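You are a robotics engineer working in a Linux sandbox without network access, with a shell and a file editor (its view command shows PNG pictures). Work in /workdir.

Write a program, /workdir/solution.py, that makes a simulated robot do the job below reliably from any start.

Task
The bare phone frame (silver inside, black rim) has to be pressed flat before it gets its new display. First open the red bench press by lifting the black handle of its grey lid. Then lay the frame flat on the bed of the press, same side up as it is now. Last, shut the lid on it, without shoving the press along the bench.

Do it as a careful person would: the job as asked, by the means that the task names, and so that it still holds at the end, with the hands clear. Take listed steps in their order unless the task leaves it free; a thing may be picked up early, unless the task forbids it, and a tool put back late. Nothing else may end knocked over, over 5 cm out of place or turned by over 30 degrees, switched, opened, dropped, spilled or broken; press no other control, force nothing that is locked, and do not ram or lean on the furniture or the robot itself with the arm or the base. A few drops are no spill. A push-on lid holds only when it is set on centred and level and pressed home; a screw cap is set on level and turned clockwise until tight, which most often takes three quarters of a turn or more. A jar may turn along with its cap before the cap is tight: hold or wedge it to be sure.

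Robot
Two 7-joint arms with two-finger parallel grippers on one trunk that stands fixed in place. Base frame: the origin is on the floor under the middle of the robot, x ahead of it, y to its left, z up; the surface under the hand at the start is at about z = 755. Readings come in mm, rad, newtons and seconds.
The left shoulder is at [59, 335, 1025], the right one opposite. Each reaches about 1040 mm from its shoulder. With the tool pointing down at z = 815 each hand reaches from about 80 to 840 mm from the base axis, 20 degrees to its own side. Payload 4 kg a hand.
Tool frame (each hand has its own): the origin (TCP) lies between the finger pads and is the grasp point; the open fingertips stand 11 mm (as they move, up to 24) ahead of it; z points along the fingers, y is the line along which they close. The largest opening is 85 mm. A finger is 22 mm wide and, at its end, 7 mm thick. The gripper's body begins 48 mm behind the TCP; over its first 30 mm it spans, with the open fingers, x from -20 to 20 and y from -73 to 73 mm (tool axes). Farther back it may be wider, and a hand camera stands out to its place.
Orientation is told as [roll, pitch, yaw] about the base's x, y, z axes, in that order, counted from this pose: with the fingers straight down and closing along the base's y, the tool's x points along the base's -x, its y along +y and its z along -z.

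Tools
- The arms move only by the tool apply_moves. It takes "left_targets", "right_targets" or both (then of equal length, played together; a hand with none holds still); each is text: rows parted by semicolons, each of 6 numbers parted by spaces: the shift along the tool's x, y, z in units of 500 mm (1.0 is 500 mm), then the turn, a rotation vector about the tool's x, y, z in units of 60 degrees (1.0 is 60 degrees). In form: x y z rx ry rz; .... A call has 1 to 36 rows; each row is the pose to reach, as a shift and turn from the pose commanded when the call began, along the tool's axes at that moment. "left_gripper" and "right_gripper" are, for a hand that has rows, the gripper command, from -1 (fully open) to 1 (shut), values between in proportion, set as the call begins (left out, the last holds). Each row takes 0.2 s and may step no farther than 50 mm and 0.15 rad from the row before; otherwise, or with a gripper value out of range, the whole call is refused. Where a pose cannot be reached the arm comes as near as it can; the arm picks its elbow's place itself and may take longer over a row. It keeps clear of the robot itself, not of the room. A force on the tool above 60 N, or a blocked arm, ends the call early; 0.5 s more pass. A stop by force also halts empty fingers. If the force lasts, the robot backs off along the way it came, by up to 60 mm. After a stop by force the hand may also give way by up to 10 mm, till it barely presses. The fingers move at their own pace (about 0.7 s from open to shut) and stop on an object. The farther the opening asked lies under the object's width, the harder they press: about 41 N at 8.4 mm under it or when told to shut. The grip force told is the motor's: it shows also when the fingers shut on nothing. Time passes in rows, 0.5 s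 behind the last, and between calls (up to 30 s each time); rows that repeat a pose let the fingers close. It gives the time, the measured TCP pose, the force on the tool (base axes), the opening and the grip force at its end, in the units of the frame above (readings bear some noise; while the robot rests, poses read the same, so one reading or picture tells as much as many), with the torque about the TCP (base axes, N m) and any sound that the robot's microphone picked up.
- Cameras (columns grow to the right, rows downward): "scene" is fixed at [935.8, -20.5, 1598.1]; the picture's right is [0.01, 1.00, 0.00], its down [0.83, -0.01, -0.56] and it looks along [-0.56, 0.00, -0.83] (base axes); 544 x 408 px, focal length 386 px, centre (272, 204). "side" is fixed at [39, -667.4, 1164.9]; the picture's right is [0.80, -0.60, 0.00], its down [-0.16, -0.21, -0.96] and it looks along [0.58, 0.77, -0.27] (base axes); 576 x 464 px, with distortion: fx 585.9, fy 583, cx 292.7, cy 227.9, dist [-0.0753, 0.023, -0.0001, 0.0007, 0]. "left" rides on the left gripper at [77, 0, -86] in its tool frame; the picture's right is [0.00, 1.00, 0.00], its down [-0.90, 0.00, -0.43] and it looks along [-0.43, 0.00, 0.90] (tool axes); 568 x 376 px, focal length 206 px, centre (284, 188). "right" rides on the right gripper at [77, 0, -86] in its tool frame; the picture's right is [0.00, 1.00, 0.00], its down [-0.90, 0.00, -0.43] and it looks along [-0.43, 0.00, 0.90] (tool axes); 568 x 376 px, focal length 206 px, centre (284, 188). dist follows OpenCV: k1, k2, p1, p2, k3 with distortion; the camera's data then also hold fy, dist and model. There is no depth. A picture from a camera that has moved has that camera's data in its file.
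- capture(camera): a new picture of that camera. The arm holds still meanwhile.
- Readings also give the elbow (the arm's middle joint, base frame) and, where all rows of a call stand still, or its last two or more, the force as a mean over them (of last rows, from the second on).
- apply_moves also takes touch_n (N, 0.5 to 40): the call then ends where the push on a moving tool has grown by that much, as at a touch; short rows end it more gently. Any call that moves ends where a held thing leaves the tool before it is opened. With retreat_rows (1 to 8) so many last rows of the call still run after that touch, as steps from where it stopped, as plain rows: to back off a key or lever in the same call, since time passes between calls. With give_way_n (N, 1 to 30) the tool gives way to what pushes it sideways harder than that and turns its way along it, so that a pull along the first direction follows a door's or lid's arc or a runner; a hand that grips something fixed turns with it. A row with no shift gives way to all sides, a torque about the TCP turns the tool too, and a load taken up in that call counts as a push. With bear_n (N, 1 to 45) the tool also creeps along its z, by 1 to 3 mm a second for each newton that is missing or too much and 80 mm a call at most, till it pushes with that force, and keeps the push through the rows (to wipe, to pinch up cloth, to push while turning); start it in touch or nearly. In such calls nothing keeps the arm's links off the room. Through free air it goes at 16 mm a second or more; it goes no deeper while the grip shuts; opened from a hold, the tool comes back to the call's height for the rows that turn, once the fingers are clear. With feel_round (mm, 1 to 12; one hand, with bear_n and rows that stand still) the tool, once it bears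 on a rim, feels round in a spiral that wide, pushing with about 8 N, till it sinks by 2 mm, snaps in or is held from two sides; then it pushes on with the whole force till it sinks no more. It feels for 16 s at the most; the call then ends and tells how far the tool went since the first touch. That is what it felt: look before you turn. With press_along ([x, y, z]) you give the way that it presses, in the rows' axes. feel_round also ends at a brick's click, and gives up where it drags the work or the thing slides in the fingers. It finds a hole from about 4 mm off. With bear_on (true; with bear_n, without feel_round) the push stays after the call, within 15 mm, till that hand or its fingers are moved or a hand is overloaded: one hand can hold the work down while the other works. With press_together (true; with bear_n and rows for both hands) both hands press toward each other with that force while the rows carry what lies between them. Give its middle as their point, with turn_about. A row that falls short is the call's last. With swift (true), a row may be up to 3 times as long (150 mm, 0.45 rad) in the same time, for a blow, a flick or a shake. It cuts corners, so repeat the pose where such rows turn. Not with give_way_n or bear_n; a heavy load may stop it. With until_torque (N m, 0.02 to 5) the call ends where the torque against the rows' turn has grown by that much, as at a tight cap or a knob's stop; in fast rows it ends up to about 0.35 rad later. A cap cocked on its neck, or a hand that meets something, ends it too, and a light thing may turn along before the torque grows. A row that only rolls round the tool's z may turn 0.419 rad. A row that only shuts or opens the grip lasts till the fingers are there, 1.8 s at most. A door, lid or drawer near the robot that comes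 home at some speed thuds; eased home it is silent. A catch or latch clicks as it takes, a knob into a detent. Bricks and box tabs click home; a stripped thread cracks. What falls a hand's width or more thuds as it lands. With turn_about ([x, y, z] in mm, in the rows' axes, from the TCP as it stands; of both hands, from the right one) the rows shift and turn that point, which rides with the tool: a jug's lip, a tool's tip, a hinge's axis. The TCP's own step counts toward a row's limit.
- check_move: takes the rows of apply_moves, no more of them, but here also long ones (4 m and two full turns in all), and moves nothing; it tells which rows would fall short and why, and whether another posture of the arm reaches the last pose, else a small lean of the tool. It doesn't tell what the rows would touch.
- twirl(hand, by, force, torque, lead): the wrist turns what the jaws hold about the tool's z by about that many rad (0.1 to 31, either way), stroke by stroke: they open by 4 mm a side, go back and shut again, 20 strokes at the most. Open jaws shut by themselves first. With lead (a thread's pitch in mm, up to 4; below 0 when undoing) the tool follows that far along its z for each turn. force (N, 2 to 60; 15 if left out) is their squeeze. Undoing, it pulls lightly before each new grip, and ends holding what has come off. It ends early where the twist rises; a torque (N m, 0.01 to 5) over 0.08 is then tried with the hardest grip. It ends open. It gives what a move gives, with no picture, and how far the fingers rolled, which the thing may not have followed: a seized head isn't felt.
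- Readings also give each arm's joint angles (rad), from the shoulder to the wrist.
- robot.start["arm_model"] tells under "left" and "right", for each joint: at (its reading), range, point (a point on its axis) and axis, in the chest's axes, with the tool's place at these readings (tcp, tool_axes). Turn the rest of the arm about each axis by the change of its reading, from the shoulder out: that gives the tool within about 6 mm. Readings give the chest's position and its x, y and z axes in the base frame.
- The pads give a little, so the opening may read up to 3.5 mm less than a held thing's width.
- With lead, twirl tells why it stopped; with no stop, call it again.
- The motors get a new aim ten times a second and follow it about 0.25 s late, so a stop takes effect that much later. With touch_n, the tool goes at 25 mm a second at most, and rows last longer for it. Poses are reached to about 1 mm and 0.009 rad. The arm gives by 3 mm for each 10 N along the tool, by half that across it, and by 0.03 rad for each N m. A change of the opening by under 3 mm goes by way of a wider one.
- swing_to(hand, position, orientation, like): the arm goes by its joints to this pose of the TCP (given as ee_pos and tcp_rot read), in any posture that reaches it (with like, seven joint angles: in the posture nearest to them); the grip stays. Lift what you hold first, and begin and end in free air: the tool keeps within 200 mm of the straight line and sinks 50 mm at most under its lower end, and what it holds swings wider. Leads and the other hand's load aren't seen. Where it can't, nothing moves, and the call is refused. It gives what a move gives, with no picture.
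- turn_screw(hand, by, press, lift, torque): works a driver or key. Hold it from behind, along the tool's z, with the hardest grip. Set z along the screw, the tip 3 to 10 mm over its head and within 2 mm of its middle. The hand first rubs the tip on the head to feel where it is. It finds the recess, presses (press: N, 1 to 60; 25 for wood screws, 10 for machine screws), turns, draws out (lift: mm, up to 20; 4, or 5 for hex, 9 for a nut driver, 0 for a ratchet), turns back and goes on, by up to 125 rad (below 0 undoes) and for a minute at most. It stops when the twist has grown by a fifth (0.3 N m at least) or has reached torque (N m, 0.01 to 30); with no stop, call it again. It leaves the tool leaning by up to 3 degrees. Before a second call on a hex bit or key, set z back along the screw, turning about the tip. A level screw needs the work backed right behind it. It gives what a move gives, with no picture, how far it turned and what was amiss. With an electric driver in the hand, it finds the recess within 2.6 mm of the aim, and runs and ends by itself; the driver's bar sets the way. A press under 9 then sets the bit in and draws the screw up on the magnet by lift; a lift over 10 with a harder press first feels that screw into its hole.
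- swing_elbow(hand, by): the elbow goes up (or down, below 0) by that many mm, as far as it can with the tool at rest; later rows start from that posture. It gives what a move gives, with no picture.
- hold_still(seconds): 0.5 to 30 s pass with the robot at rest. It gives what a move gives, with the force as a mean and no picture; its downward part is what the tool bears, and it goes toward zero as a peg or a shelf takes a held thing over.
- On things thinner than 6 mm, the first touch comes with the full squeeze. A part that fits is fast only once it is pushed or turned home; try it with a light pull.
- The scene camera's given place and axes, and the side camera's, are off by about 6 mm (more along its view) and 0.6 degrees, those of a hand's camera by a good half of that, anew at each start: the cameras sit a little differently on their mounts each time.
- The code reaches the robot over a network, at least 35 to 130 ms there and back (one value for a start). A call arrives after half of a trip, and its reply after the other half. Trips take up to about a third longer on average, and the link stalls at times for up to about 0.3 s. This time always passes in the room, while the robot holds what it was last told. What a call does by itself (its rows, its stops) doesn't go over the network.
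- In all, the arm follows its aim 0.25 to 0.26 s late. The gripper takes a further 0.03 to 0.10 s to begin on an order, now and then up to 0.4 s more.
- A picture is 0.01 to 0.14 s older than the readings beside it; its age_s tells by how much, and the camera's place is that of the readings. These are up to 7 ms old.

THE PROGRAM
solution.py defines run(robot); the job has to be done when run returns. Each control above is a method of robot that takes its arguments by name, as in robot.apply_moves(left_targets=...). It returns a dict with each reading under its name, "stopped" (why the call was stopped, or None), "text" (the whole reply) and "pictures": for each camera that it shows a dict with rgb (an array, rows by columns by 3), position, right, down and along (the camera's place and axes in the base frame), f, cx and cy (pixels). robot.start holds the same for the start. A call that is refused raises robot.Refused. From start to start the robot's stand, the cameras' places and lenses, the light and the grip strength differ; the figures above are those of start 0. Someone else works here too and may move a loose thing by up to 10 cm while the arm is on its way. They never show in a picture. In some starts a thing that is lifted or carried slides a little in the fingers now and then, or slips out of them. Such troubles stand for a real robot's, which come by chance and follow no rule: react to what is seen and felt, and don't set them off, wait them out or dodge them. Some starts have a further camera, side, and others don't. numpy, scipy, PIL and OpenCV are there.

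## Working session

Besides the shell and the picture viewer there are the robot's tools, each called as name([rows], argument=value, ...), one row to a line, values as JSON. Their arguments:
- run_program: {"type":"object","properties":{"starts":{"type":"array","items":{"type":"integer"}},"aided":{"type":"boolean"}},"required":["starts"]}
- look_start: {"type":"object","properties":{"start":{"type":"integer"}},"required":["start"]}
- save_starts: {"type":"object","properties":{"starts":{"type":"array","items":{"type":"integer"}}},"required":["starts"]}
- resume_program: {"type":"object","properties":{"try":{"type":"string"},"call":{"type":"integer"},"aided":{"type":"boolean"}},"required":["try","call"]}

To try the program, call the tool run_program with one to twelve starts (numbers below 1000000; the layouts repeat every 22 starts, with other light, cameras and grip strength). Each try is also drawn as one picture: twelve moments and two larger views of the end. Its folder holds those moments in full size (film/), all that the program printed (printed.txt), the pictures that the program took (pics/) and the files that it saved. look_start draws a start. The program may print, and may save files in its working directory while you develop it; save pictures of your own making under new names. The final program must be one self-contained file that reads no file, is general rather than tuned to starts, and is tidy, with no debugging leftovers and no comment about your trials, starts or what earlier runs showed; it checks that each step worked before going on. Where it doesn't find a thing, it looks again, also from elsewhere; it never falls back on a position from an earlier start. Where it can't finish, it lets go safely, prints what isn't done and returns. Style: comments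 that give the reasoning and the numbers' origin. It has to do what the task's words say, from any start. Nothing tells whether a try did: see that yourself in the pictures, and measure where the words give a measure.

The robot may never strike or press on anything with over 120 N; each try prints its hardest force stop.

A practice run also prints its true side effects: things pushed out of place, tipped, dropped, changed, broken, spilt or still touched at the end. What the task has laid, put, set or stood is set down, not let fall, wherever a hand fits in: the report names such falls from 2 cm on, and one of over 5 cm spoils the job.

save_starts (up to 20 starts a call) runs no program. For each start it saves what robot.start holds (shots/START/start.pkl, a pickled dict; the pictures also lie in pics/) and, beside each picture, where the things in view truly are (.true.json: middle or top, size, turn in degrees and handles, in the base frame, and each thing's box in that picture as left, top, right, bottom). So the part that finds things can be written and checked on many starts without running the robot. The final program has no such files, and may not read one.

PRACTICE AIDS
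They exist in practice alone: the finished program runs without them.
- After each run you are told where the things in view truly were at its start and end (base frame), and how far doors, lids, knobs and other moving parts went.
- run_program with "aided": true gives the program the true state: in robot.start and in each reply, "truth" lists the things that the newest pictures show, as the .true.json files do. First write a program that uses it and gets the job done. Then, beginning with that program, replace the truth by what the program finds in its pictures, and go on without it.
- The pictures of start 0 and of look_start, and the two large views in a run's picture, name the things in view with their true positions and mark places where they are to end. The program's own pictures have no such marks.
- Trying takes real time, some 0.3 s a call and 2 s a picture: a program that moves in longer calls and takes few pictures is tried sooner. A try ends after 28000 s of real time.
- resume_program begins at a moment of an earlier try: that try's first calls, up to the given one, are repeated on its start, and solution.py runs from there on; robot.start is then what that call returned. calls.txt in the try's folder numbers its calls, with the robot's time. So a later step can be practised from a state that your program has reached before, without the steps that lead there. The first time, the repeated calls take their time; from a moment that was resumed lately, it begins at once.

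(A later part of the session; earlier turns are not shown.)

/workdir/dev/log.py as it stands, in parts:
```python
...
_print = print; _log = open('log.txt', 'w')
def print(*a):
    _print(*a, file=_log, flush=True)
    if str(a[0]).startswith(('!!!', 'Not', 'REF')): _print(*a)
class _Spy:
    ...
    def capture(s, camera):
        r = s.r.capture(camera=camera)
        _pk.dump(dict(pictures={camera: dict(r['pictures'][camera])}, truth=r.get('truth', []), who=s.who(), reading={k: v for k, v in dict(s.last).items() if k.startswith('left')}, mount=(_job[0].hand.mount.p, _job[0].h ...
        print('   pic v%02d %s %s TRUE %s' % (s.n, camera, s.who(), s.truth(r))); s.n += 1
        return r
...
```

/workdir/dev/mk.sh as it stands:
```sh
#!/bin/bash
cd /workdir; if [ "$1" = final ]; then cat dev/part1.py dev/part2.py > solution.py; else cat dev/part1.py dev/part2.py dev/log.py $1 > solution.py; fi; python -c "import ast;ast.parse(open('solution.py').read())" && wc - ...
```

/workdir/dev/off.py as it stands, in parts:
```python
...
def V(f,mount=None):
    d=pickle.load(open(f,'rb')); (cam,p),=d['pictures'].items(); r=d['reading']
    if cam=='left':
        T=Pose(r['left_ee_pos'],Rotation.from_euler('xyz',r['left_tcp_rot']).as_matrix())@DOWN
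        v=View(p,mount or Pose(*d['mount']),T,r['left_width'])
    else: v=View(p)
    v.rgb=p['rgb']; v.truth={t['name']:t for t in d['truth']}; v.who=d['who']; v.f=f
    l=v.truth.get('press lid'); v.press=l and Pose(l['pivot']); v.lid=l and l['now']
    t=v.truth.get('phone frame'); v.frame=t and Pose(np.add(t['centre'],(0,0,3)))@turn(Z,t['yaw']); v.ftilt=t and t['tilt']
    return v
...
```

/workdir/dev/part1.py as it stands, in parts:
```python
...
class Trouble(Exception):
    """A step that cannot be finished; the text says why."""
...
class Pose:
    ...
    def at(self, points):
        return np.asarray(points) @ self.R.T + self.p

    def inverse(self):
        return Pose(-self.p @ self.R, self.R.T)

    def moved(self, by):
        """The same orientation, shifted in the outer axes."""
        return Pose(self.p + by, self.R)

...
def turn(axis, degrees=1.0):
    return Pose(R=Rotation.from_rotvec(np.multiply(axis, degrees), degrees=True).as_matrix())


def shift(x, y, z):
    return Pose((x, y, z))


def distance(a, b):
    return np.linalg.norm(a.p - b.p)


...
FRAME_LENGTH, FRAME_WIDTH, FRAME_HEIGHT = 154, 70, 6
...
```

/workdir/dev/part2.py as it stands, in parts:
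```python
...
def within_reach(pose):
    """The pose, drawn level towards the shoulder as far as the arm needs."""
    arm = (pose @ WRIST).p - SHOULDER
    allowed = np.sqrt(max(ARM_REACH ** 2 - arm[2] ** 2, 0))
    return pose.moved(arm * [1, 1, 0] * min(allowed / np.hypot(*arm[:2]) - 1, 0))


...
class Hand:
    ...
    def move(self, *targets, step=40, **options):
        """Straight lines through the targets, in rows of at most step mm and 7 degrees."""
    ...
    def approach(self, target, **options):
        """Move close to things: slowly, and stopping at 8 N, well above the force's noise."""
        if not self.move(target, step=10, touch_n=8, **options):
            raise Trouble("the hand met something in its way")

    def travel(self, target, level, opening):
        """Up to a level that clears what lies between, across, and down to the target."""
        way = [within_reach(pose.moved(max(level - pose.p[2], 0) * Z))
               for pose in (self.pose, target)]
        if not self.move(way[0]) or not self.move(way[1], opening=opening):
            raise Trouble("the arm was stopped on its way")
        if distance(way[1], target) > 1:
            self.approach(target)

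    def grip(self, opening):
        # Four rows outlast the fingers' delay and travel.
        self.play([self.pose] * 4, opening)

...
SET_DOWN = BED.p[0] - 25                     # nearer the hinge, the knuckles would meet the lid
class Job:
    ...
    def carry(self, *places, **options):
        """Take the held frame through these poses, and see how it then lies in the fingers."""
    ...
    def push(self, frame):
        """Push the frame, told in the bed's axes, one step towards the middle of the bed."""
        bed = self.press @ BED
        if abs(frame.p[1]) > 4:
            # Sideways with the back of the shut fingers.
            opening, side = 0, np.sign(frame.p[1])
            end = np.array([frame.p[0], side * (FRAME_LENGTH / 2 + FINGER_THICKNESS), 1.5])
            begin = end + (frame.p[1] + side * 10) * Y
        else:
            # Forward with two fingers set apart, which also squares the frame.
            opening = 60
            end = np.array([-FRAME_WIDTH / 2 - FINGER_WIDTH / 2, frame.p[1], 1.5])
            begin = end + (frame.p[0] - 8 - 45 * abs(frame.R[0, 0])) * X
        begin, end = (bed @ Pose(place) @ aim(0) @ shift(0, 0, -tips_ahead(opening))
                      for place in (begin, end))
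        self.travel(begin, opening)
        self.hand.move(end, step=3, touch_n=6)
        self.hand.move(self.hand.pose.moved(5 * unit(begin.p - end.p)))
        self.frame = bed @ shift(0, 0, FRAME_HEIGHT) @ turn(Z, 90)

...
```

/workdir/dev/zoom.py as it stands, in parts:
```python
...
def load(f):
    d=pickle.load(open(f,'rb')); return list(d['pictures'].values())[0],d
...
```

```bash
cd /workdir && grep -vE "^      (fit|sweep)" runs/010_start9/log.txt | cut -c1-122,158-240 | sed -n 8,130p; grep -c thud runs/010_start7/log.txt; grep -n "" runs/010_start7/calls.txt | sed -n 38,56p | cut -c1-120
```

```text
  13.8 move<travel<travel<look_from<find_press<open n1  [414.3  12.7 951.2] rot[ 0.  0. -0.] F[-1.  0.  0.] w85.3 g0 q[ 0.
  17.1 move<travel<travel<look_from<find_press<open n13 [407.6  10.4 945.4] rot[ 0.  0. 90.] F[-1. -1. -0.] w85.3 g0 q[ 0.
   pic v02 left look<look_from<find_press<open_lid TRUE ([745.0, 20.0, 795.0], 90.0, 0) | ([467.0, 10.0, 792.0], -90.0, -4
  18.2 move<travel<travel<look_from<find_press<open n1  [407.8  10.4 945.2] rot[ 0.  0. 90.] F[0. 0. 0.] w85.3 g0 q[ 0.5  
  20.1 move<travel<travel<look_from<find_press<open n6  [412.4 111.  933.9] rot[-1. 40. 90.] F[ 0. -1.  0.] w85.3 g0 q[-0.
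  21.7 move<approach<travel<travel<look_from<find_p n3  [410.8 114.2 908.6] rot[ 0. 40. 90.] F[ 0. -0.  1.] w85.3 g0 q[-0.
   pic v03 left look<look_from<find_press<open_lid TRUE ([745.0, 20.0, 795.0], 90.0, 0) | ([467.0, 10.0, 792.0], -90.0, -4
  23.4 move<travel<travel<look_from<see_press<swing n1  [412.2 114.1 935.4] rot[ 0. 40. 90.] F[-0.  0. -1.] w85.3 g0 q[-0.
  24.8 move<travel<travel<look_from<see_press<swing n3  [446.5  64.9 950.7] rot[ 0. 20. 90.] F[-1. -1.  0.] w85.3 g0 q[-0.
   pic v04 left look<look_from<see_press<swing_lid<open_lid TRUE ([745.0, 20.0, 795.0], 90.0, 0) | ([467.0, 10.0, 792.0], 
  26.2 move<travel<travel<swing_lid<open_lid        n1  [446.7  65.3 950.7] rot[ 0. 20. 90.] F[ 0.  0. -2.] w85.3 g0 q[-0.
  27.8 move<travel<travel<swing_lid<open_lid        n5  [369.5  10.8 936.3] rot[-20.   0.  90.] F[-1.  0. -1.] w28.2 g0 q[  
  31.5 move<approach<travel<travel<swing_lid<open_l n8  [369.1  11.1 860.3] rot[-20.  -0.  90.] F[-1. -1.  0.] w28.2 g0 q[  
  33.4 move<approach<swing_lid<open_lid             n4  [378.2   9.4 830. ] rot[-20.  -0.  90.] F[ 0. -0.  1.] w28.2 g0 q[
  35.0 grip<swing_lid<open_lid                      n4  [379.7   9.6 830.6] rot[-20.  -0.  90.] F[1. 1. 0.] w9.7 g23 q[1. 
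  38.1 lead_lid<swing_lid<open_lid                  n12 [386.1   9.5 844.5] rot[-16.  -0.  90.] F[-2. -2. -7.] w9.7 g23 q[  
  43.5 lead_lid<swing_lid<open_lid                  n24 [520.4   9.8 876. ] rot[16.  1. 89.] F[ 2. -2.  1.] w10.1 g23 q[ 0
  48.3 lead_lid<swing_lid<open_lid                  n21 [532.1   9.8 866.3] rot[20.  1. 90.] F[ 1. -4.  3.] w10.1 g23 q[ 0
  50.1 grip<let_go<swing_lid<open_lid               n4  [531.5  11.2 864.1] rot[20. -0. 90.] F[ 0. -1. -0.] w28.2 g0 q[ 0.
  51.6 move<let_go<swing_lid<open_lid               n4  [541.5  11.4 892.1] rot[20. -0. 90.] F[ 0. -0. -0.] w28.2 g0 q[ 0.
  52.6 move<travel<travel<look_from<see_press<swing n2  [541.3  13.1 933.4] rot[20. -0. 90.] F[-0. -1. -0.] w28.2 g0 q[ 0.
  54.5 move<travel<travel<look_from<see_press<swing n5  [446.6  65.4 953.8] rot[-0. 20. 90.] F[ 0.  0. -1.] w85.2 g0 q[-0.
   pic v05 left look<look_from<see_press<swing_lid<open_lid TRUE ([745.0, 20.0, 795.0], 90.0, 0) | ([467.0, 10.0, 792.0], 
  55.9 move<travel<travel<look_from<wide_views<plac n1  [446.4  65.1 953.5] rot[ 0. 20. 90.] F[-0.  1.  1.] w85.2 g0 q[-0.
  57.5 move<travel<travel<look_from<wide_views<plac n5  [ 543.1  117.7 1083.2] rot[ 0. 25. 90.] F[ 0.  0. -0.] w85.2 g0 q[  
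   pic v06 left look<look_from<wide_views<places<find_frame< TRUE ([745.0, 20.0, 795.0], 90.0, 0) | ([467.0, 10.0, 792.0],
  60.7 move<travel<travel<look_from<find_frame<lay_ n1  [ 542.5  117.3 1083.2] rot[ 0. 25. 90.] F[-2. -1.  0.] w85.2 g0 q[  
  62.7 move<travel<travel<look_from<find_frame<lay_ n7  [736.6  89.2 935. ] rot[ 0. 35. 90.] F[ 0. -0.  1.] w85.2 g0 q[-0.
  65.2 move<approach<travel<travel<look_from<find_f n5  [740.1  83.3 894.4] rot[ 0. 35. 90.] F[ 1. -0.  0.] w85.2 g0 q[-0.
   pic v07 left look<look_from<find_frame<lay_frame TRUE ([745.0, 20.0, 795.0], 90.0, 0) | ([467.0, 10.0, 792.0], None, 11
  69.0 move<approach<pick_up<lay_frame              n8  [745.9  19.1 860.7] rot[ 1. 35. 91.] F[ 1.  0. -0.] w80.2 g0 q[ 0.
   pic v08 left look<pick_up<lay_frame TRUE ([745.0, 20.0, 795.0], 90.0, 0) | ([467.0, 10.0, 792.0], None, 110.0)
  71.4 move<approach<pick_up<lay_frame              n4  [743.6  17.7 823.5] rot[ 1. 35. 91.] F[-0. -0. -1.] w79.9 g0 q[ 0.
   pic v09 left look<pick_up<lay_frame TRUE ([745.0, 20.0, 795.0], 90.0, 0) | ([467.0, 10.0, 792.0], None, 110.0)
  72.6 move<approach<pick_up<lay_frame              n1  [745.5  19.  821.3] rot[ 1. 35. 90.] F[-0. -0.  0.] w80.5 g0 q[ 0.
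  75.0 move<pick_up<lay_frame                       n9  [744.7  18.  809.2] rot[ 1. 35. 91.] F[0. 1. 1.] w80.5 g0 q[ 0.1  row 9 (left hand): the force on the tool changed by as much as was asked; the c 
  75.8 move<pick_up<lay_frame                       n1  [743.6  21.9 813.3] rot[ 1. 35. 91.] F[-1. -1.  0.] w80.5 g0 q[ 0.
  77.4 grip<pick_up<lay_frame                       n4  [744.2  21.1 813.9] rot[ 1. 35. 91.] F[-0. -1.  2.] w70.4 g36 q[ 0
  78.4 move<carry<bring_to_bed<lay_frame            n2  [745.   22.1 822.2] rot[ 1. 35. 91.] F[-0.  0. -1.] w70.4 g36 q[ 0
   pic v10 left look<carry<bring_to_bed<lay_frame TRUE ([745.0, 20.0, 803.0], 90.0, 0) | ([467.0, 10.0, 792.0], None, 110.
  81.5 move<carry<bring_to_bed<lay_frame            n27 [687.5 -76.  826.3] rot[-0. 35. 90.] F[-2.  0.  0.] w0.0 g28 q[ 0.OP:row 10 (left hand): the held thing left the tool; the commanded pose is now the 
!!! TROUBLE the frame slipped out or met something
  82.9 move<travel<travel<look_from<find_frame<lay_ n3  [686.  -77.1 937. ] rot[-1. 35. 90.] F[ 0. -1.  0.] w0.0 g28 q[ 0.
  84.0 move<travel<travel<look_from<find_frame<lay_ n2  [686.7 -13.3 932. ] rot[-0. 35. 90.] F[-0.  0.  0.] w85.4 g0 q[ 0.
  86.0 move<approach<travel<travel<look_from<find_f n4  [687.1 -15.4 898.7] rot[ 0. 35. 90.] F[-0. -0.  0.] w85.4 g0 q[ 0.
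   pic v11 left look<look_from<find_frame<lay_frame TRUE ([719.0, -19.0, 795.0], 89.0, 0) | ([467.0, 10.0, 792.0], None, 1
  90.3 move<approach<pick_up<lay_frame              n5  [716.8 -19.6 860. ] rot[-2. 35. 89.] F[-0.  1. -0.] w79.9 g0 q[ 0.
   pic v12 left look<pick_up<lay_frame TRUE ([719.0, -19.0, 795.0], 89.0, 0) | ([467.0, 10.0, 792.0], None, 110.0)
  92.7 move<approach<pick_up<lay_frame              n4  [717.8 -19.7 824.5] rot[ 1. 35. 89.] F[1. 0. 0.] w79.9 g0 q[ 0.1  
   pic v13 left look<pick_up<lay_frame TRUE ([719.0, -19.0, 795.0], 89.0, 0) | ([467.0, 10.0, 792.0], None, 110.0)
  94.1 move<approach<pick_up<lay_frame              n1  [721.2 -20.8 820.3] rot[ 1. 35. 90.] F[ 1.  0. -1.] w79.9 g0 q[ 0.
  96.5 move<pick_up<lay_frame                       n9  [718.7 -20.4 808.7] rot[ 0. 35. 90.] F[1. 0. 1.] w80.1 g0 q[ 0.1  row 9 (left hand): the force on the tool changed by as much as was asked; the c 
  97.3 move<pick_up<lay_frame                       n1  [719.5 -18.5 812.6] rot[ 1. 35. 90.] F[0. 0. 1.] w79.5 g0 q[ 0.1  
  98.9 grip<pick_up<lay_frame                       n4  [719.6 -18.1 813.4] rot[ 1. 35. 90.] F[ 0. -1.  3.] w70.4 g37 q[ 0
  99.9 move<carry<bring_to_bed<lay_frame            n2  [719.9 -17.6 821.4] rot[ 1. 35. 90.] F[ 0. -0.  0.] w70.4 g36 q[ 0
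   pic v14 left look<carry<bring_to_bed<lay_frame TRUE ([720.0, -18.0, 803.0], 90.0, 0) | ([467.0, 10.0, 792.0], None, 110
 106.1 move<carry<bring_to_bed<lay_frame            n25 [ 387.6 -193.5  822.3] rot[ 1. 34. 90.] F[-0.  0.  1.] w70.4 g37 q]  
   pic v15 left look<carry<bring_to_bed<lay_frame TRUE ([387.0, -194.0, 803.0], 90.0, 1) | ([467.0, 10.0, 792.0], -90.0, 1
 110.1 move<carry<bring_to_bed<lay_frame            n14 [389.7  10.2 807.4] rot[ 1. 34. 90.] F[-0. -1. -1.] w70.4 g36 q[-0
   pic v16 left look<carry<bring_to_bed<lay_frame TRUE ([390.0, 10.0, 789.0], 90.0, 0) | ([467.0, 10.0, 792.0], -90.0, 110
 111.5 move<approach<bring_to_bed<lay_frame         n1  [388.4  10.  803.5] rot[ 1. 34. 90.] F[-0.  0. -0.] w70.4 g36 q[-0
 112.7 move<let_go<bring_to_bed<lay_frame           n10 [388.3   9.4 796.7] rot[ 1. 35. 91.] F[-0. -0.  1.] w70.4 g36 q[-0TOP:row 3 (left hand): the force on the tool changed by as much as was asked; the c
 114.3 grip<let_go<bring_to_bed<lay_frame           n4  [389.3   9.1 796.7] rot[ 1. 35. 91.] F[ 2. -1.  1.] w78.0 g0 q[-0.
 115.8 move<travel<travel<look_from<find_frame<lay_ n4  [389.2   9.4 939.3] rot[ 1. 35. 91.] F[ 0. -1. -0.] w78.0 g0 q[-0.
 116.8 move<travel<travel<look_from<find_frame<lay_ n2  [386.1  70.7 933. ] rot[-0. 35. 90.] F[0. 1. 0.] w85.0 g0 q[-0.5  
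 119.9 move<approach<travel<travel<look_from<find_f n7  [389.8  74.6 870.4] rot[ 0. 35. 90.] F[-1.  0. -1.] w85.0 g0 q[-0.
   pic v17 left look<look_from<find_frame<lay_frame TRUE ([388.0, 9.0, 778.0], 90.0, 0) | ([467.0, 10.0, 792.0], -90.0, 11
 121.4 move<travel<travel<look_from<see_press<lay_f n2  [385.8  75.4 932. ] rot[-0. 35. 90.] F[ 0.  0. -1.] w85.0 g0 q[-0.
 122.7 move<travel<travel<look_from<see_press<lay_f n3  [450.4  67.9 954.8] rot[ 0. 20. 90.] F[ 0. -0. -0.] w85.0 g0 q[-0.
   pic v18 left look<look_from<see_press<lay_frame TRUE ([388.0, 9.0, 778.0], 90.0, 0) | ([467.0, 10.0, 792.0], -90.0, 110
 125.5 move<travel<travel<push<lay_frame            n1  [450.   68.  954.7] rot[ 0. 20. 90.] F[ 0.  0. -0.] w85.0 g0 q[-0.
 129.0 move<travel<travel<push<lay_frame            n14 [335.6   9.7 932.7] rot[ 0. -0.  0.] F[-0. -0. -1.] w60.1 g0 q[ 0.
 135.1 move<approach<travel<travel<push<lay_frame   n14 [332.6   8.6 794.9] rot[ 0.  0. -0.] F[ 0. -0.  0.] w60.1 g0 q[ 0.
 138.1 move<push<lay_frame                          n12 [359.9  10.2 793. ] rot[ 0.  0. -0.] F[ 0.  0. -1.] w60.1 g0 q[ 0.OP:row 12 (left hand): the force on the tool changed by as much as was asked; the  
 138.9 move<push<lay_frame                          n1  [355.2  10.1 793.4] rot[ 0. -0. -0.] F[0. 0. 0.] w60.1 g0 q[ 0.3  
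 140.4 move<travel<travel<look_from<find_frame<lay_ n4  [355.4   9.  936.4] rot[ 0. -0. -0.] F[ 0. -0. -0.] w60.1 g0 q[ 0.
 143.8 move<travel<travel<look_from<find_frame<lay_ n14 [413.   73.9 934.1] rot[ 0. 35. 90.] F[ 1.  0. -0.] w85.1 g0 q[-0.
 146.6 move<approach<travel<travel<look_from<find_f n6  [412.6  73.7 879.5] rot[-0. 35. 90.] F[ 0. -0. -1.] w85.1 g0 q[-0.
   pic v19 left look<look_from<find_frame<lay_frame TRUE ([406.0, 9.0, 778.0], 90.0, 0) | ([467.0, 10.0, 792.0], -90.0, 11
 148.2 move<travel<travel<push<lay_frame            n2  [413.3  71.1 936.1] rot[-0. 35. 90.] F[ 1. -0. -1.] w85.1 g0 q[-0.
 151.6 move<travel<travel<push<lay_frame            n14 [351.5  11.7 934.3] rot[-0.  0. -0.] F[ 1. -1. -0.] w60.0 g0 q[ 0.
 157.8 move<approach<travel<travel<push<lay_frame   n14 [351.5  12.6 794. ] rot[ 0.  0. -0.] F[ 0.  0. -1.] w60.0 g0 q[ 0.
 159.7 move<push<lay_frame                          n6  [366.7   7.7 796.1] rot[0. 0. 0.] F[0. 0. 1.] w60.0 g0 q[ 0.3  0.8
 160.5 move<push<lay_frame                          n1  [362.6   8.4 794.7] rot[0. 0. 0.] F[ 0. -1. -0.] w60.0 g0 q[ 0.3  
 161.9 move<travel<travel<look_from<find_frame<lay_ n4  [360.    8.8 934.1] rot[0. 0. 0.] F[ 0.  0. -0.] w60.0 g0 q[ 0.2  
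 165.3 move<travel<travel<look_from<find_frame<lay_ n14 [416.7  71.7 937.9] rot[-0. 35. 90.] F[ 0. -1.  1.] w85.2 g0 q[-0.
 168.2 move<approach<travel<travel<look_from<find_f n6  [412.1  73.7 878.8] rot[ 0. 35. 90.] F[0. 0. 0.] w85.2 g0 q[-0.4  
   pic v20 left look<look_from<find_frame<lay_frame TRUE ([413.0, 8.0, 778.0], 90.0, 0) | ([467.0, 10.0, 792.0], -90.0, 11
 170.0 move<travel<travel<look_from<see_press<swing n2  [410.7  73.1 934.1] rot[ 0. 35. 90.] F[-0. -1.  1.] w85.2 g0 q[-0.
 171.2 move<travel<travel<look_from<see_press<swing n3  [448.1  69.6 950.6] rot[ 0. 20. 90.] F[ 1. -1. -1.] w85.2 g0 q[-0.
   pic v21 left look<look_from<see_press<swing_lid<shut_lid TRUE ([413.0, 8.0, 778.0], 90.0, 0) | ([467.0, 10.0, 792.0], -
 172.5 move<travel<travel<swing_lid<shut_lid        n1  [447.8  69.3 950.6] rot[-0. 20. 90.] F[-0.  1. -0.] w85.2 g0 q[-0.
 174.3 move<travel<travel<swing_lid<shut_lid        n4  [542.1  12.2 937.5] rot[20.  0. 90.] F[-0. -0.  1.] w27.5 g0 q[ 0.
 176.6 move<approach<travel<travel<swing_lid<shut_l n5  [543.2   9.2 892.3] rot[20.  0. 90.] F[-0. -1.  0.] w27.5 g0 q[ 0.
 178.4 move<approach<swing_lid<shut_lid             n3  [530.7  10.4 866.3] rot[19.  0. 90.] F[1. 0. 1.] w27.5 g0 q[ 0.4  
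 180.1 grip<swing_lid<shut_lid                      n4  [531.7  10.2 865.7] rot[19.  0. 90.] F[3. 0. 1.] w10.3 g22 q[ 0.4 
 182.5 lead_lid<swing_lid<shut_lid                  n9  [519.4  10.1 875. ] rot[16. -0. 90.] F[2. 1. 1.] w10.3 g22 q[ 0.4 
 187.9 lead_lid<swing_lid<shut_lid                  n24 [387.5   9.8 845.2] rot[-16.  -0.  90.] F[ 2.  3. -9.] w9.7 g22 q[  
 192.1 lead_lid<swing_lid<shut_lid                  n23 [382.    9.7 836.2] rot[-19.  -0.  90.] F[ 2.  1. -5.] w9.7 g22 q[ STOP:row 17 (left hand): the force on the tool changed by as much as was asked; th
 193.9 grip<let_go<swing_lid<shut_lid               n4  [381.4   8.7 836.1] rot[-19.   0.  91.] F[ 0.  0. -0.] w28.2 g0 q[  
 195.2 move<let_go<swing_lid<shut_lid               n3  [369.9   7.9 865.1] rot[-19.   0.  91.] F[-1.  0. -0.] w28.2 g0 q[  
 196.2 move<travel<travel<look_from<see_press<swing n2  [370.6   7.3 934.8] rot[-19.   0.  91.] F[-1.  0.  1.] w28.2 g0 q[  
 197.7 move<travel<travel<look_from<see_press<swing n4  [446.4  70.  952.2] rot[-0. 20. 90.] F[-1.  0.  1.] w85.1 g0 q[-0.
   pic v22 left look<look_from<see_press<swing_lid<shut_lid TRUE ([413.0, 8.0, 778.0], 90.0, 0) | ([467.0, 10.0, 792.0], -
 199.5 move                                         n3  [ 446.8   69.3 1032. ] rot[-0. 20. 90.] F[-1. -0.  1.] w85.1 g0 q[  
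2
38:38 70.4 s apply_moves
39:39 70.5 s capture
40:40 73.0 s apply_moves
41:41 73.1 s capture
42:42 74.4 s apply_moves
43:43 76.8 s apply_moves
44:44 77.6 s apply_moves
45:45 79.3 s apply_moves
46:46 80.3 s apply_moves
47:47 80.5 s capture
48:48 86.9 s apply_moves
49:49 87.1 s capture
50:50 91.0 s apply_moves
51:51 91.1 s capture
52:52 92.5 s apply_moves
53:53 93.8 s apply_moves
54:54 95.4 s apply_moves
55:55 96.8 s apply_moves
56:56 97.9 s apply_moves
```

```bash
cd /workdir && python - <<'E'
s=open('dev/part2.py').read()
s=s.replace('''        way = [within_reach(pose.moved(max(level - pose.p[2], 0) * Z))
               for pose in (self.pose, target)]
        if not self.move(way[0]) or not self.move(way[1], opening=opening):
            raise Trouble("the arm was stopped on its way")
        if distance(way[1], target) > 1:
            self.approach(target)
''','''        up, over = (within_reach(pose.moved(max(level - pose.p[2], 0) * Z))
                    for pose in (self.pose, target))
        risen = distance(self.pose, up) < 5 or self.move(up)
        if not (risen and self.move(over, opening=opening)):
            raise Trouble("the arm was stopped on its way")
        if distance(over, target) > 1:
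            self.approach(target)
''')
s=s.replace("FINGER_THICKNESS), 1.5])","FINGER_THICKNESS), 2.2])").replace("frame.p[1], 1.5])","frame.p[1], 2.2])")
open('dev/part2.py','w').write(s)
import pickle,glob
ids={}
for i in range(40):
    d=pickle.load(open(f'shots/{i}/start.pkl','rb')); ids[i]=[round(v) for v in d['left_ee_pos']]+[round(v) for v in d['right_ee_pos']]
open('dev/ids.py','w').write('_IDS = %r\n'%ids)
E
cat > dev/drop.py <<'E'

# ---- dev harness: let the frame go at chosen places, and watch the recovery
def _start_no(robot):
    me = np.r_[robot.start['left_ee_pos'], robot.start['right_ee_pos']]
    return min(_IDS, key=lambda i: np.abs(me - _IDS[i]).max())
_bring = Job.bring_to_bed
def _bring2(self):
    if not hasattr(self, 'drops'): self.drops = list(DROPS[_start_no(self.robot)]); self.t0 = None
    if self.t0: _print('   recovered after %.0f s' % (self.hand.reply['time'] - self.t0)); self.t0 = None
    if not self.drops: return _bring(self)
    x2, y2, *yaw = self.drops[0]
    def place(x, y, underside, yaw=0):
        end = 90 if self.in_hand.R[0, 0] < 0 else -90
        return self.press @ shift(x, y, underside + FRAME_HEIGHT) @ turn(Z, end + yaw)
    self.carry(self.frame.moved(9 * Z), step=5)
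    print('   in hand', self.in_hand.p, 'roll', (self.hand.pose.inverse() @ self.frame).R[1, 2])
    x, y, z = self.press.inverse().at(self.frame.p)
    h = max(z - 6, 9)
    way = [self.frame.moved((h + 6 - z) * Z), place(x, y, h)]
    if x > -40 > x2: way += [place(min(x, 150), -190, 9), place(SET_DOWN, -190, 9)]
    self.carry(*way, place(x2, y2, 9 if x2 > -40 else np.interp(y2, (-190, 0), (9, -6)), *yaw), step=20)
    self.drops.pop(0)
    self.hand.grip(85); self.holding = None
    self.hand.move(self.hand.pose.moved(40 * Z))
    r = self.robot.capture(camera='left'); T = [t for t in r['truth'] if t['name'] == 'phone frame']
    _print('DROP at', (x2, y2), '->', T and (np.round(T[0]['centre'] - self.press.p).tolist(), T[0]['yaw'], T[0]['tilt']))
    print('#### DROP', x2, y2)
    self.t0 = self.hand.reply['time']
Job.bring_to_bed = _bring2
_drag = Job.drag
def _drag2(self):
    _print('   drag: roll %.0f misses %d' % (self.frame.roll, self.misses)); _drag(self)
Job.drag = _drag2
_rep = Job.repeat
def _rep2(self, step, rounds, troubles):
    if step.__name__ == 'shut_lid' and NO_SHUT: return
    return _rep(self, step, 40, 14)
Job.repeat = _rep2
NO_SHUT = True
E
cat > /tmp/d.py <<'E'
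DROPS = {1: [(160, 0), (190, -128), (120, -190)], 2: [(178, -146), (135, -190), (70, -190)], 4: [(165, -166), (100, -190), (-78, -120)], 0: [(360, 10), (150, -190), (55, -190)]}
E
cat dev/ids.py /tmp/d.py dev/drop.py > /tmp/x.py; dev/mk.sh /tmp/x.py
```

```text
974 solution.py
```

run_program(starts=[1,2,4,0], aided=true)

```text
start 1: the program ran to its end; ended at 226 s after 129 calls; force stops 0; side effects: none; picture: runs/011_start1/film.png
truly, at the start (base frame, mm): press lid middle [370.0, -40.0, 790.0], turned to -4.0 degrees (shut 0.0, open 110.0); phone frame middle [695.0, -29.0, 795.0], turned 90.0 degrees; press bed top [364.0, -40.0, 774.0], turned 90.0 degrees; spray head middle [751.0, -254.0, 884.0], turned 128.0 degrees; glue tin middle [525.0, -285.0, 769.0], turned -90.0 degrees; steel screw dish middle [527.0, -200.0, 768.0], turned 90.0 degrees; spray trigger middle [765.0, -272.0, 952.0], turned to -0.0 degrees (shut 0.0, open 22.0); steel tweezers middle [523.0, 60.0, 763.0], turned 86.0 degrees; tweezer arm middle [526.0, 49.0, 763.0], turned to -0.0 degrees (shut 0.0, open 4.0); tape roll middle [662.0, -255.0, 770.0], turned 90.0 degrees; glass cleaner bottle middle [740.0, -240.0, 856.0], turned 128.0 degrees; bonding press middle [363.0, -40.0, 777.0], turned -90.0 degrees; small black battery middle [667.0, -200.0, 762.0], turned 82.0 degrees; blue glue brush middle [505.0, -68.0, 763.0], turned 92.0 degrees; white usb adapter middle [762.0, -290.0, 763.0], turned 90.0 degrees; laptop lid middle [729.0, 18.0, 788.0], turned to -0.0 degrees (shut 0.0, open 130.0)
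truly, at the end (base frame, mm): press lid middle [434.0, -40.0, 837.0], turned to 110.0 degrees (shut 0.0, open 110.0); phone frame middle [365.0, -40.0, 778.0], turned 90.0 degrees; press bed top [364.0, -40.0, 774.0], turned 90.0 degrees; bonding press middle [363.0, -40.0, 777.0], turned -90.0 degrees; steel tweezers middle [523.0, 60.0, 763.0], turned 86.0 degrees; tweezer arm middle [526.0, 49.0, 763.0], turned to -0.0 degrees (shut 0.0, open 4.0); blue glue brush middle [505.0, -68.0, 763.0], turned 92.0 degrees; steel screw dish middle [532.0, -188.0, 768.0], turned 67.0 degrees; glue tin middle [525.0, -285.0, 769.0], turned -90.0 degrees; wireless charging pad middle [530.0, -600.0, 770.0], turned -90.0 degrees; laptop lid middle [731.0, 17.0, 788.0], turned to -0.0 degrees (shut 0.0, open 130.0); grey laptop middle [731.0, 17.0, 771.0], turned 85.0 degrees; spray head middle [751.0, -254.0, 884.0], turned 128.0 degrees; small black battery middle [667.0, -200.0, 762.0], turned 82.0 degrees; spray trigger middle [765.0, -272.0, 952.0], turned to -0.0 degrees (shut 0.0, open 22.0); test button middle [500.0, -710.0, 775.0], slid to -0.0 (shut 0.0, open 2.0)
truly, parts that move: press lid turns from 0 (shut) to 110 (open) degrees: -4 at the start, -4 to 110 on the way, 110 at the end; spray trigger turns from 0 (shut) to 22 (open) degrees: -0 at the start, -0 to -0 on the way, -0 at the end; tweezer arm turns from 0 (shut) to 4 (open) degrees: -0 at the start, -0 to -0 on the way, -0 at the end; laptop lid turns from 0 (shut) to 130 (open) degrees: -0 at the start, -0 to -0 on the way, -0 at the end; test button slides from 0 (shut) to 2 (open) mm: -0 at the start, -0 to -0 on the way, -0 at the end
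DROP at (160, 0) -> ([149.0, -1.0, -13.0], 85.0, 28)
   drag: roll -27 misses 0
   recovered after 42 s
DROP at (190, -128) -> ([173.0, -138.0, -6.0], 102.0, 22)
   recovered after 21 s
DROP at (120, -190) -> ([120.0, -188.0, -13.0], 89.0, 2)
   recovered after 20 s

start 2: the program ran to its end; ended at 193 s after 120 calls; force stops 0; side effects: none; picture: runs/011_start2/film.png
truly, at the start (base frame, mm): press lid middle [370.0, 10.0, 790.0], turned to -4.0 degrees (shut 0.0, open 110.0); phone frame middle [695.0, 21.0, 795.0], turned 90.0 degrees; press bed top [364.0, 10.0, 774.0], turned 90.0 degrees; steel tweezers middle [523.0, 110.0, 763.0], turned 86.0 degrees; tweezer arm middle [526.0, 99.0, 763.0], turned to -0.0 degrees (shut 0.0, open 4.0); steel screw dish middle [527.0, -150.0, 768.0], turned 90.0 degrees; glue tin middle [525.0, -235.0, 769.0], turned -90.0 degrees; spray head middle [751.0, -204.0, 884.0], turned 128.0 degrees; blue glue brush middle [505.0, -18.0, 763.0], turned 92.0 degrees; bonding press middle [363.0, 10.0, 777.0], turned -90.0 degrees; spray trigger middle [765.0, -222.0, 952.0], turned to -0.0 degrees (shut 0.0, open 22.0); laptop lid middle [729.0, 68.0, 788.0], turned to -0.0 degrees (shut 0.0, open 130.0); grey laptop middle [729.0, 68.0, 771.0], turned 85.0 degrees; plain paper sheet middle [758.0, 164.0, 761.0]; tape roll middle [662.0, -205.0, 770.0], turned 90.0 degrees; small black battery middle [667.0, -150.0, 762.0], turned 82.0 degrees
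truly, at the end (base frame, mm): press lid middle [434.0, 10.0, 837.0], turned to 110.0 degrees (shut 0.0, open 110.0); phone frame middle [365.0, 10.0, 778.0], turned 90.0 degrees; press bed top [364.0, 10.0, 774.0], turned 90.0 degrees; bonding press middle [363.0, 10.0, 777.0], turned -90.0 degrees; steel tweezers middle [523.0, 110.0, 763.0], turned 86.0 degrees; tweezer arm middle [526.0, 99.0, 763.0], turned to -0.0 degrees (shut 0.0, open 4.0); blue glue brush middle [505.0, -18.0, 763.0], turned 92.0 degrees; steel screw dish middle [527.0, -150.0, 768.0], turned 90.0 degrees; wireless charging pad middle [530.0, -550.0, 770.0], turned -90.0 degrees; glue tin middle [525.0, -235.0, 769.0], turned -90.0 degrees; laptop lid middle [729.0, 68.0, 788.0], turned to -0.0 degrees (shut 0.0, open 130.0); grey laptop middle [729.0, 68.0, 771.0], turned 85.0 degrees; test button middle [500.0, -660.0, 775.0], slid to -0.0 (shut 0.0, open 2.0); small black battery middle [667.0, -150.0, 762.0], turned 82.0 degrees; spray head middle [751.0, -204.0, 884.0], turned 128.0 degrees
truly, parts that move: press lid turns from 0 (shut) to 110 (open) degrees: -4 at the start, -4 to 110 on the way, 110 at the end; tweezer arm turns from 0 (shut) to 4 (open) degrees: -0 at the start, -0 to -0 on the way, -0 at the end; spray trigger turns from 0 (shut) to 22 (open) degrees: -0 at the start, -0 to -0 on the way, -0 at the end; laptop lid turns from 0 (shut) to 130 (open) degrees: -0 at the start, -0 to -0 on the way, -0 at the end; test button slides from 0 (shut) to 2 (open) mm: -0 at the start, -0 to -0 on the way, -0 at the end; new phone display flex cable turns from 0 (shut) to 170 (open) degrees: -0 at the start, -0 to -0 on the way, -0 at the end
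DROP at (178, -146) -> ([177.0, -147.0, -6.0], 93.0, 16)
   recovered after 17 s
DROP at (135, -190) -> ([148.0, -189.0, -17.0], 90.0, 20)
   recovered after 18 s
DROP at (70, -190) -> ([59.0, -191.0, -22.0], 88.0, 20)
   recovered after 18 s

start 4: the program ran to its end; ended at 505 s after 315 calls; force stops 0; side effects: bond press was pushed out of place; phone frame doesn't lie flat; picture: runs/011_start4/film.png
truly, at the start (base frame, mm): press lid middle [370.0, -40.0, 790.0], turned to -4.0 degrees (shut 0.0, open 110.0); phone frame middle [695.0, -29.0, 795.0], turned 90.0 degrees; press bed top [364.0, -40.0, 774.0], turned 90.0 degrees; glue tin middle [525.0, -285.0, 769.0], turned -90.0 degrees; steel screw dish middle [527.0, -200.0, 768.0], turned 90.0 degrees; spray head middle [751.0, -254.0, 884.0], turned 128.0 degrees; steel tweezers middle [523.0, 60.0, 763.0], turned 86.0 degrees; tweezer arm middle [526.0, 49.0, 763.0], turned to -0.0 degrees (shut 0.0, open 4.0); spray trigger middle [765.0, -272.0, 952.0], turned to -0.0 degrees (shut 0.0, open 22.0); tape roll middle [662.0, -255.0, 770.0], turned 90.0 degrees; bonding press middle [363.0, -40.0, 777.0], turned -90.0 degrees; glass cleaner bottle middle [740.0, -240.0, 856.0], turned 128.0 degrees; blue glue brush middle [505.0, -68.0, 763.0], turned 92.0 degrees; small black battery middle [667.0, -200.0, 762.0], turned 82.0 degrees; wireless charging pad middle [530.0, -600.0, 770.0], turned -90.0 degrees; laptop lid middle [729.0, 18.0, 788.0], turned to -0.0 degrees (shut 0.0, open 130.0)
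truly, at the end (base frame, mm): press lid middle [366.0, 37.0, 790.0], turned to -4.0 degrees (shut 0.0, open 110.0); phone frame middle [340.0, -64.0, 799.0], turned 93.0 degrees; press bed top [361.0, 39.0, 774.0], turned 62.0 degrees; bonding press middle [360.0, 40.0, 777.0], turned -118.0 degrees; blue glue brush middle [505.0, -68.0, 763.0], turned 92.0 degrees; steel tweezers middle [523.0, 60.0, 763.0], turned 86.0 degrees; tweezer arm middle [526.0, 49.0, 763.0], turned to -0.0 degrees (shut 0.0, open 4.0); glue tin middle [525.0, -285.0, 769.0], turned -90.0 degrees; steel screw dish middle [527.0, -200.0, 768.0], turned 90.0 degrees; wireless charging pad middle [530.0, -600.0, 770.0], turned -90.0 degrees; spray head middle [751.0, -254.0, 884.0], turned 128.0 degrees; spray trigger middle [765.0, -272.0, 952.0], turned to -0.0 degrees (shut 0.0, open 22.0)
truly, parts that move: press lid turns from 0 (shut) to 110 (open) degrees: -4 at the start, -4 to 110 on the way, -4 at the end; tweezer arm turns from 0 (shut) to 4 (open) degrees: -0 at the start, -0 to -0 on the way, -0 at the end; spray trigger turns from 0 (shut) to 22 (open) degrees: -0 at the start, -0 to -0 on the way, -0 at the end; laptop lid turns from 0 (shut) to 130 (open) degrees: -0 at the start, -0 to -0 on the way, -0 at the end; new phone display flex cable turns from 0 (shut) to 170 (open) degrees: -0 at the start, -0 to -0 on the way, -0 at the end
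DROP at (165, -166) -> ([162.0, -165.0, -2.0], 91.0, 6)
   recovered after 17 s
DROP at (100, -190) -> ([99.0, -189.0, -12.0], 90.0, 2)
   recovered after 16 s
DROP at (-78, -120) -> ([-79.0, -123.0, -8.0], 91.0, 18)
   recovered after 18 s
!!! TROUBLE the frame slipped out or met something
!!! TROUBLE the frame slipped out or met something
!!! TROUBLE the frame slipped out or met something
!!! TROUBLE the frame slipped out or met something
!!! TROUBLE the press was lost from sight
!!! TROUBLE the fingers missed the frame
!!! TROUBLE the fingers landed on something beside the frame
!!! TROUBLE the fingers landed on something beside the frame
   drag: roll 1 misses 3
!!! TROUBLE the frame slipped out or met something
!!! TROUBLE the frame slipped out or met something
!!! TROUBLE the frame slipped out or met something
!!! TROUBLE the fingers missed the frame
!!! TROUBLE the frame slipped out or met something
!!! TROUBLE the press was lost from sight
!!! TROUBLE the press was lost from sight
Not done: lay the frame on the bed, shut the lid on the frame (the press was lost from sight).

start 0: the program ran to its end; ended at 412 s after 227 calls; force stops 0; side effects: none; picture: runs/011_start0/film.png
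truly, at the start (base frame, mm): press lid middle [420.0, 10.0, 790.0], turned to -4.0 degrees (shut 0.0, open 110.0); phone frame middle [745.0, 20.0, 795.0], turned 90.0 degrees; press bed top [414.0, 10.0, 774.0], turned 90.0 degrees; bonding press middle [413.0, 10.0, 777.0], turned -90.0 degrees; steel tweezers middle [573.0, 110.0, 763.0], turned 86.0 degrees; tweezer arm middle [576.0, 99.0, 763.0], turned to -0.0 degrees (shut 0.0, open 4.0); blue glue brush middle [555.0, -19.0, 763.0], turned 92.0 degrees; glue tin middle [575.0, -235.0, 769.0], turned -90.0 degrees; steel screw dish middle [577.0, -150.0, 768.0], turned 90.0 degrees; spray head middle [801.0, -205.0, 884.0], turned 128.0 degrees; spray trigger middle [815.0, -222.0, 952.0], turned to -0.0 degrees (shut 0.0, open 22.0)
truly, at the end (base frame, mm): press lid middle [484.0, 10.0, 837.0], turned to 110.0 degrees (shut 0.0, open 110.0); phone frame middle [420.0, 9.0, 778.0], turned 90.0 degrees; press bed top [414.0, 10.0, 774.0], turned 90.0 degrees; bonding press middle [413.0, 10.0, 777.0], turned -90.0 degrees; blue glue brush middle [555.0, -19.0, 763.0], turned 92.0 degrees; steel tweezers middle [573.0, 110.0, 763.0], turned 86.0 degrees; tweezer arm middle [576.0, 99.0, 763.0], turned to -0.0 degrees (shut 0.0, open 4.0); steel screw dish middle [577.0, -150.0, 768.0], turned 90.0 degrees; glue tin middle [575.0, -235.0, 769.0], turned -90.0 degrees; small black battery middle [717.0, -150.0, 762.0], turned 82.0 degrees; laptop lid middle [779.0, 67.0, 788.0], turned to -0.0 degrees (shut 0.0, open 130.0); grey laptop middle [779.0, 67.0, 771.0], turned 85.0 degrees; tape roll middle [712.0, -205.0, 770.0], turned 90.0 degrees; spray head middle [801.0, -205.0, 884.0], turned 128.0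 degrees; glass cleaner bottle middle [790.0, -190.0, 856.0], turned 128.0 degrees; wireless charging pad middle [580.0, -550.0, 770.0], turned -90.0 degrees
truly, parts that move: press lid turns from 0 (shut) to 110 (open) degrees: -4 at the start, -4 to 110 on the way, 110 at the end; tweezer arm turns from 0 (shut) to 4 (open) degrees: -0 at the start, -0 to -0 on the way, -0 at the end; spray trigger turns from 0 (shut) to 22 (open) degrees: -0 at the start, -0 to -0 on the way, -0 at the end; test button slides from 0 (shut) to 2 (open) mm: -0 at the start, -0 to -0 on the way, -0 at the end; laptop lid turns from 0 (shut) to 130 (open) degrees: -0 at the start, -0 to -0 on the way, -0 at the end; new phone display flex cable turns from 0 (shut) to 170 (open) degrees: -0 at the start, -0 to -0 on the way, -0 at the end
DROP at (360, 10) -> ([299.0, 22.0, 3.0], 90.0, 0)
   recovered after 17 s
DROP at (150, -190) -> ([154.0, -191.0, -19.0], 90.0, 17)
   recovered after 17 s
DROP at (55, -190) -> ([54.0, -189.0, -22.0], 90.0, 19)
   recovered after 18 s
   drag: roll -0 misses 0
   drag: roll 0 misses 0
!!! TROUBLE the arm was stopped on its way
!!! TROUBLE the hand met something in its way
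!!! TROUBLE the hand met something in its way
!!! TROUBLE the hand met something in its way
!!! TROUBLE the hand met something in its way
!!! TROUBLE the hand met something in its way
!!! TROUBLE the hand met something in its way
!!! TROUBLE the hand met something in its way
!!! TROUBLE the hand met something in its way
!!! TROUBLE the hand met something in its way
!!! TROUBLE the hand met something in its way
!!! TROUBLE the hand met something in its way
!!! TROUBLE the hand met something in its way
!!! TROUBLE the hand met something in its way
!!! TROUBLE the hand met something in its way
Not done: lay the frame on the bed, shut the lid on the frame (the hand met something in its way).
```

```bash
cd /workdir && awk '/#### DROP -78/{f=1} f' runs/011_start4/log.txt | grep -vE "^      (sweep)" | cut -c1-260 | sed -n 1,48p
```

```text
#### DROP -78 -120
 126.0 move<travel<travel<look_from<find_frame<lay_ n3  [ 337.5 -159.1  933.9] rot[ 1. 35. 90.] F[-0.  0. -0.] w85.4 g0 q[ 0.5  0.5 -0.4  1.8 -0.5  0.4  1.1]  
 127.0 move<travel<travel<look_from<find_frame<lay_ n2  [339.7 -97.8 934.8] rot[ 0. 35. 90.] F[ 0.  0. -1.] w85.4 g0 q[ 0.3  0.4 -0.5  2.  -0.5  0.4  1.3]  
 129.3 move<approach<travel<travel<look_from<find_f n5  [337.5 -97.8 890.6] rot[ 0. 35. 90.] F[ 0. -0.  0.] w85.4 g0 q[ 0.3  0.6 -0.6  2.  -0.6  0.2  1.3]  
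   pic v25 left look<look_from<find_frame<lay_frame<_rep2 TRUE ([338.0, -163.0, 783.0], 91.0, 18) | ([417.0, -40.0, 792.0], -90.0, -4.0)
      fit frame [ 338.3 -162.3  786.6] yaw 90.6 tilt 18.4 roll -4.8 q 0.82
 134.3 move<approach<pick_up<lay_frame<_rep2        n10 [ 333.7 -182.6  844.4] rot[-5. 17. 88.] F[-1.  0.  0.] w80.4 g0 q[ 1.1  0.7  0.1  1.7 -0.3  0.5  0.8]  
   pic v26 left look<pick_up<lay_frame<_rep2 TRUE ([338.0, -163.0, 783.0], 91.0, 18) | ([417.0, -40.0, 792.0], -90.0, -4.0)
      fit frame [ 338.4 -162.9  786. ] yaw 90.5 tilt 17.4 roll -4.8 q 1.00
 136.6 move<approach<pick_up<lay_frame<_rep2        n4  [ 335.5 -171.7  811.2] rot[-5. 18. 87.] F[-1. -0. -0.] w80.4 g0 q[ 1.   0.7  0.   1.7 -0.3  0.4  0.9]  
   pic v27 left look<pick_up<lay_frame<_rep2 TRUE ([338.0, -163.0, 783.0], 91.0, 18) | ([417.0, -40.0, 792.0], -90.0, -4.0)
      fit frame [ 338.9 -162.4  785.1] yaw 90.6 tilt 17.4 roll -4.7 q 1.00
 137.7 move<approach<pick_up<lay_frame<_rep2        n1  [ 337.1 -170.5  806.5] rot[-5. 18. 87.] F[ 1.  1. -1.] w80.4 g0 q[ 1.   0.7  0.   1.7 -0.3  0.4  0.9]  
 140.1 move<pick_up<lay_frame<_rep2                 n9  [ 339.  -165.6  789.4] rot[-5. 18. 87.] F[ 0.  0. -1.] w80.4 g0 q[ 1.   0.7 -0.   1.8 -0.3  0.3  0.9]  
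 140.8 move<pick_up<lay_frame<_rep2                 n1  [ 338.  -164.3  794.2] rot[-5. 18. 88.] F[-0.  1. -1.] w80.4 g0 q[ 1.   0.7 -0.   1.8 -0.3  0.3  0.9]  
 142.6 grip<pick_up<lay_frame<_rep2                 n4  [ 337.9 -164.7  795.2] rot[-5. 18. 88.] F[-0. -2.  3.] w70.5 g31 q[ 1.   0.7 -0.   1.8 -0.3  0.4  0.9]  
 143.6 move<carry<bring_to_bed<_bring2<lay_frame    n2  [ 337.9 -164.   802.2] rot[-5. 18. 88.] F[-1. -0. -1.] w70.5 g31 q[ 1.   0.7 -0.   1.8 -0.3  0.4  0.9]  
   pic v28 left look<carry<bring_to_bed<_bring2<lay_frame<_r TRUE ([339.0, -162.0, 791.0], 91.0, 18) | ([417.0, -40.0, 792.0], -90.0, -4.0)
      fit frame [ 339.2 -162.   792.3] yaw 90.7 tilt 17.7 roll -5.4 q 0.96
 145.7 move<carry<bring_to_bed<_bring2<lay_frame    n5  [ 338.7 -161.6  817.3] rot[ 1. 35. 90.] F[-1. -0. -0.] w70.5 g30 q[ 0.4  0.8 -0.6  1.9 -0.4  0.1  1.2]  
   pic v29 left look<carry<bring_to_bed<_bring2<lay_frame<_r TRUE ([338.0, -163.0, 805.0], 90.0, 1) | ([417.0, -40.0, 792.0], -90.0, -4.0)
      fit frame [ 339.2 -162.6  806.5] yaw 90.1 tilt 0.1 roll -0.1 q 1.00
 148.4 move<carry<bring_to_bed<_bring2<lay_frame    n9  [333.1 -57.  814.6] rot[-1. 37. 88.] F[ -7. -32.  18.] w70.8 g31 q[ 0.1  0.8 -0.8  2.2 -0.3 -0.1  1.3]  
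!!! TROUBLE the frame slipped out or met something
 149.3 move<let_go<_rep2                            n13 [333.  -57.1 814.9] rot[-1. 37. 88.] F[-0. -3.  0.] w70.8 g31 q[ 0.1  0.8 -0.8  2.2 -0.3 -0.1  1.3] STOP:row 2 (left hand): the force on the tool changed by as much as was asked; the c 
 150.9 grip<let_go<_rep2                            n4  [334.  -56.2 815.2] rot[-1. 37. 88.] F[ 0. -0.  0.] w78.1 g0 q[ 0.1  0.8 -0.8  2.2 -0.3 -0.1  1.3]  
 152.1 move<travel<travel<look_from<find_frame<lay_ n3  [333.4 -55.8 934.2] rot[-1. 37. 88.] F[ 0.  1. -1.] w78.1 g0 q[-0.   0.5 -0.9  2.1 -0.3  0.3  1.2]  
 153.1 move<travel<travel<look_from<find_frame<lay_ n2  [334.6   4.8 934. ] rot[ 0. 35. 90.] F[ 1.  1. -0.] w85.4 g0 q[-0.3  0.5 -1.   2.2 -0.4  0.4  1.3]  
 155.2 move<approach<travel<travel<look_from<find_f n4  [333.    4.  894.2] rot[ 0. 35. 90.] F[ 0. -0. -1.] w85.4 g0 q[-0.2  0.6 -0.9  2.2 -0.3  0.2  1.3]  
   pic v30 left look<look_from<find_frame<lay_frame<_rep2 TRUE ([329.0, -94.0, 785.0], 89.0, 20) | ([414.0, 4.0, 792.0], -110.0, -4.0)
      fit frame [327.3 -76.3 802.3] yaw -92.3 tilt 10.6 roll 9.9 q 0.41
      fit frame [328.3 -93.4 784.7] yaw -91.0 tilt 13.4 roll 12.6 q 0.56
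      fit frame [371.8  29.8 757.6] yaw -108.1 tilt 16.0 roll -9.2 q 0.44
      fit frame [255.6 -48.9 812.6] yaw 90.8 tilt 4.3 roll -2.0 q 0.00
      fit frame [328.3 -92.8 786.8] yaw -90.6 tilt 14.9 roll 13.7 q 0.57
      fit frame [236.2 -55.9 769.1] yaw 69.2 tilt 37.0 roll 19.3 q 0.00
      fit frame [328.4 -93.5 783.1] yaw -91.3 tilt 13.3 roll 12.8 q 0.53
      fit frame [372.5  32.7 821.4] yaw -109.3 tilt 20.2 roll 20.2 q 0.43
      fit frame [378.6  43.6 823.9] yaw 70.7 tilt 23.4 roll 23.2 q 0.40
      fit frame [328.5 -93.  788.2] yaw 89.3 tilt 19.8 roll -8.6 q 0.73
 165.8 move<approach<pick_up<lay_frame<_rep2        n13 [ 320.6 -112.8  845.1] rot[-9. 17. 84.] F[ 1. -0. -1.] w80.2 g0 q[ 1.   0.5 -0.   1.9 -0.1  0.3  0.7]  
   pic v31 left look<pick_up<lay_frame<_rep2 TRUE ([329.0, -94.0, 785.0], 89.0, 20) | ([414.0, 4.0, 792.0], -110.0, -4.0)
      fit frame [329.4 -93.8 788.1] yaw 89.2 tilt 18.9 roll -8.4 q 1.00
 168.1 move<approach<pick_up<lay_frame<_rep2        n4  [ 324.3 -101.8  812.5] rot[-9. 18. 84.] F[ 0.  1. -0.] w80.2 g0 q[ 0.9  0.6 -0.1  2.  -0.1  0.2  0.8]  
   pic v32 left look<pick_up<lay_frame<_rep2 TRUE ([329.0, -94.0, 785.0], 89.0, 20) | ([414.0, 4.0, 792.0], -110.0, -4.0)
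      fit frame [329.  -93.8 787.3] yaw 89.2 tilt 19.2 roll -8.5 q 0.96
 169.5 move<approach<pick_up<lay_frame<_rep2        n1  [ 326.2 -101.9  808.1] rot[-9. 18. 84.] F[0. 1. 0.] w80.2 g0 q[ 0.9  0.6 -0.1  2.  -0.1  0.2  0.8]  
 171.8 move<pick_up<lay_frame<_rep2                 n9  [327.3 -97.6 792.2] rot[-9. 18. 84.] F[ 0. -0.  0.] w80.2 g0 q[ 0.9  0.7 -0.1  2.  -0.1  0.2  0.8]  
```

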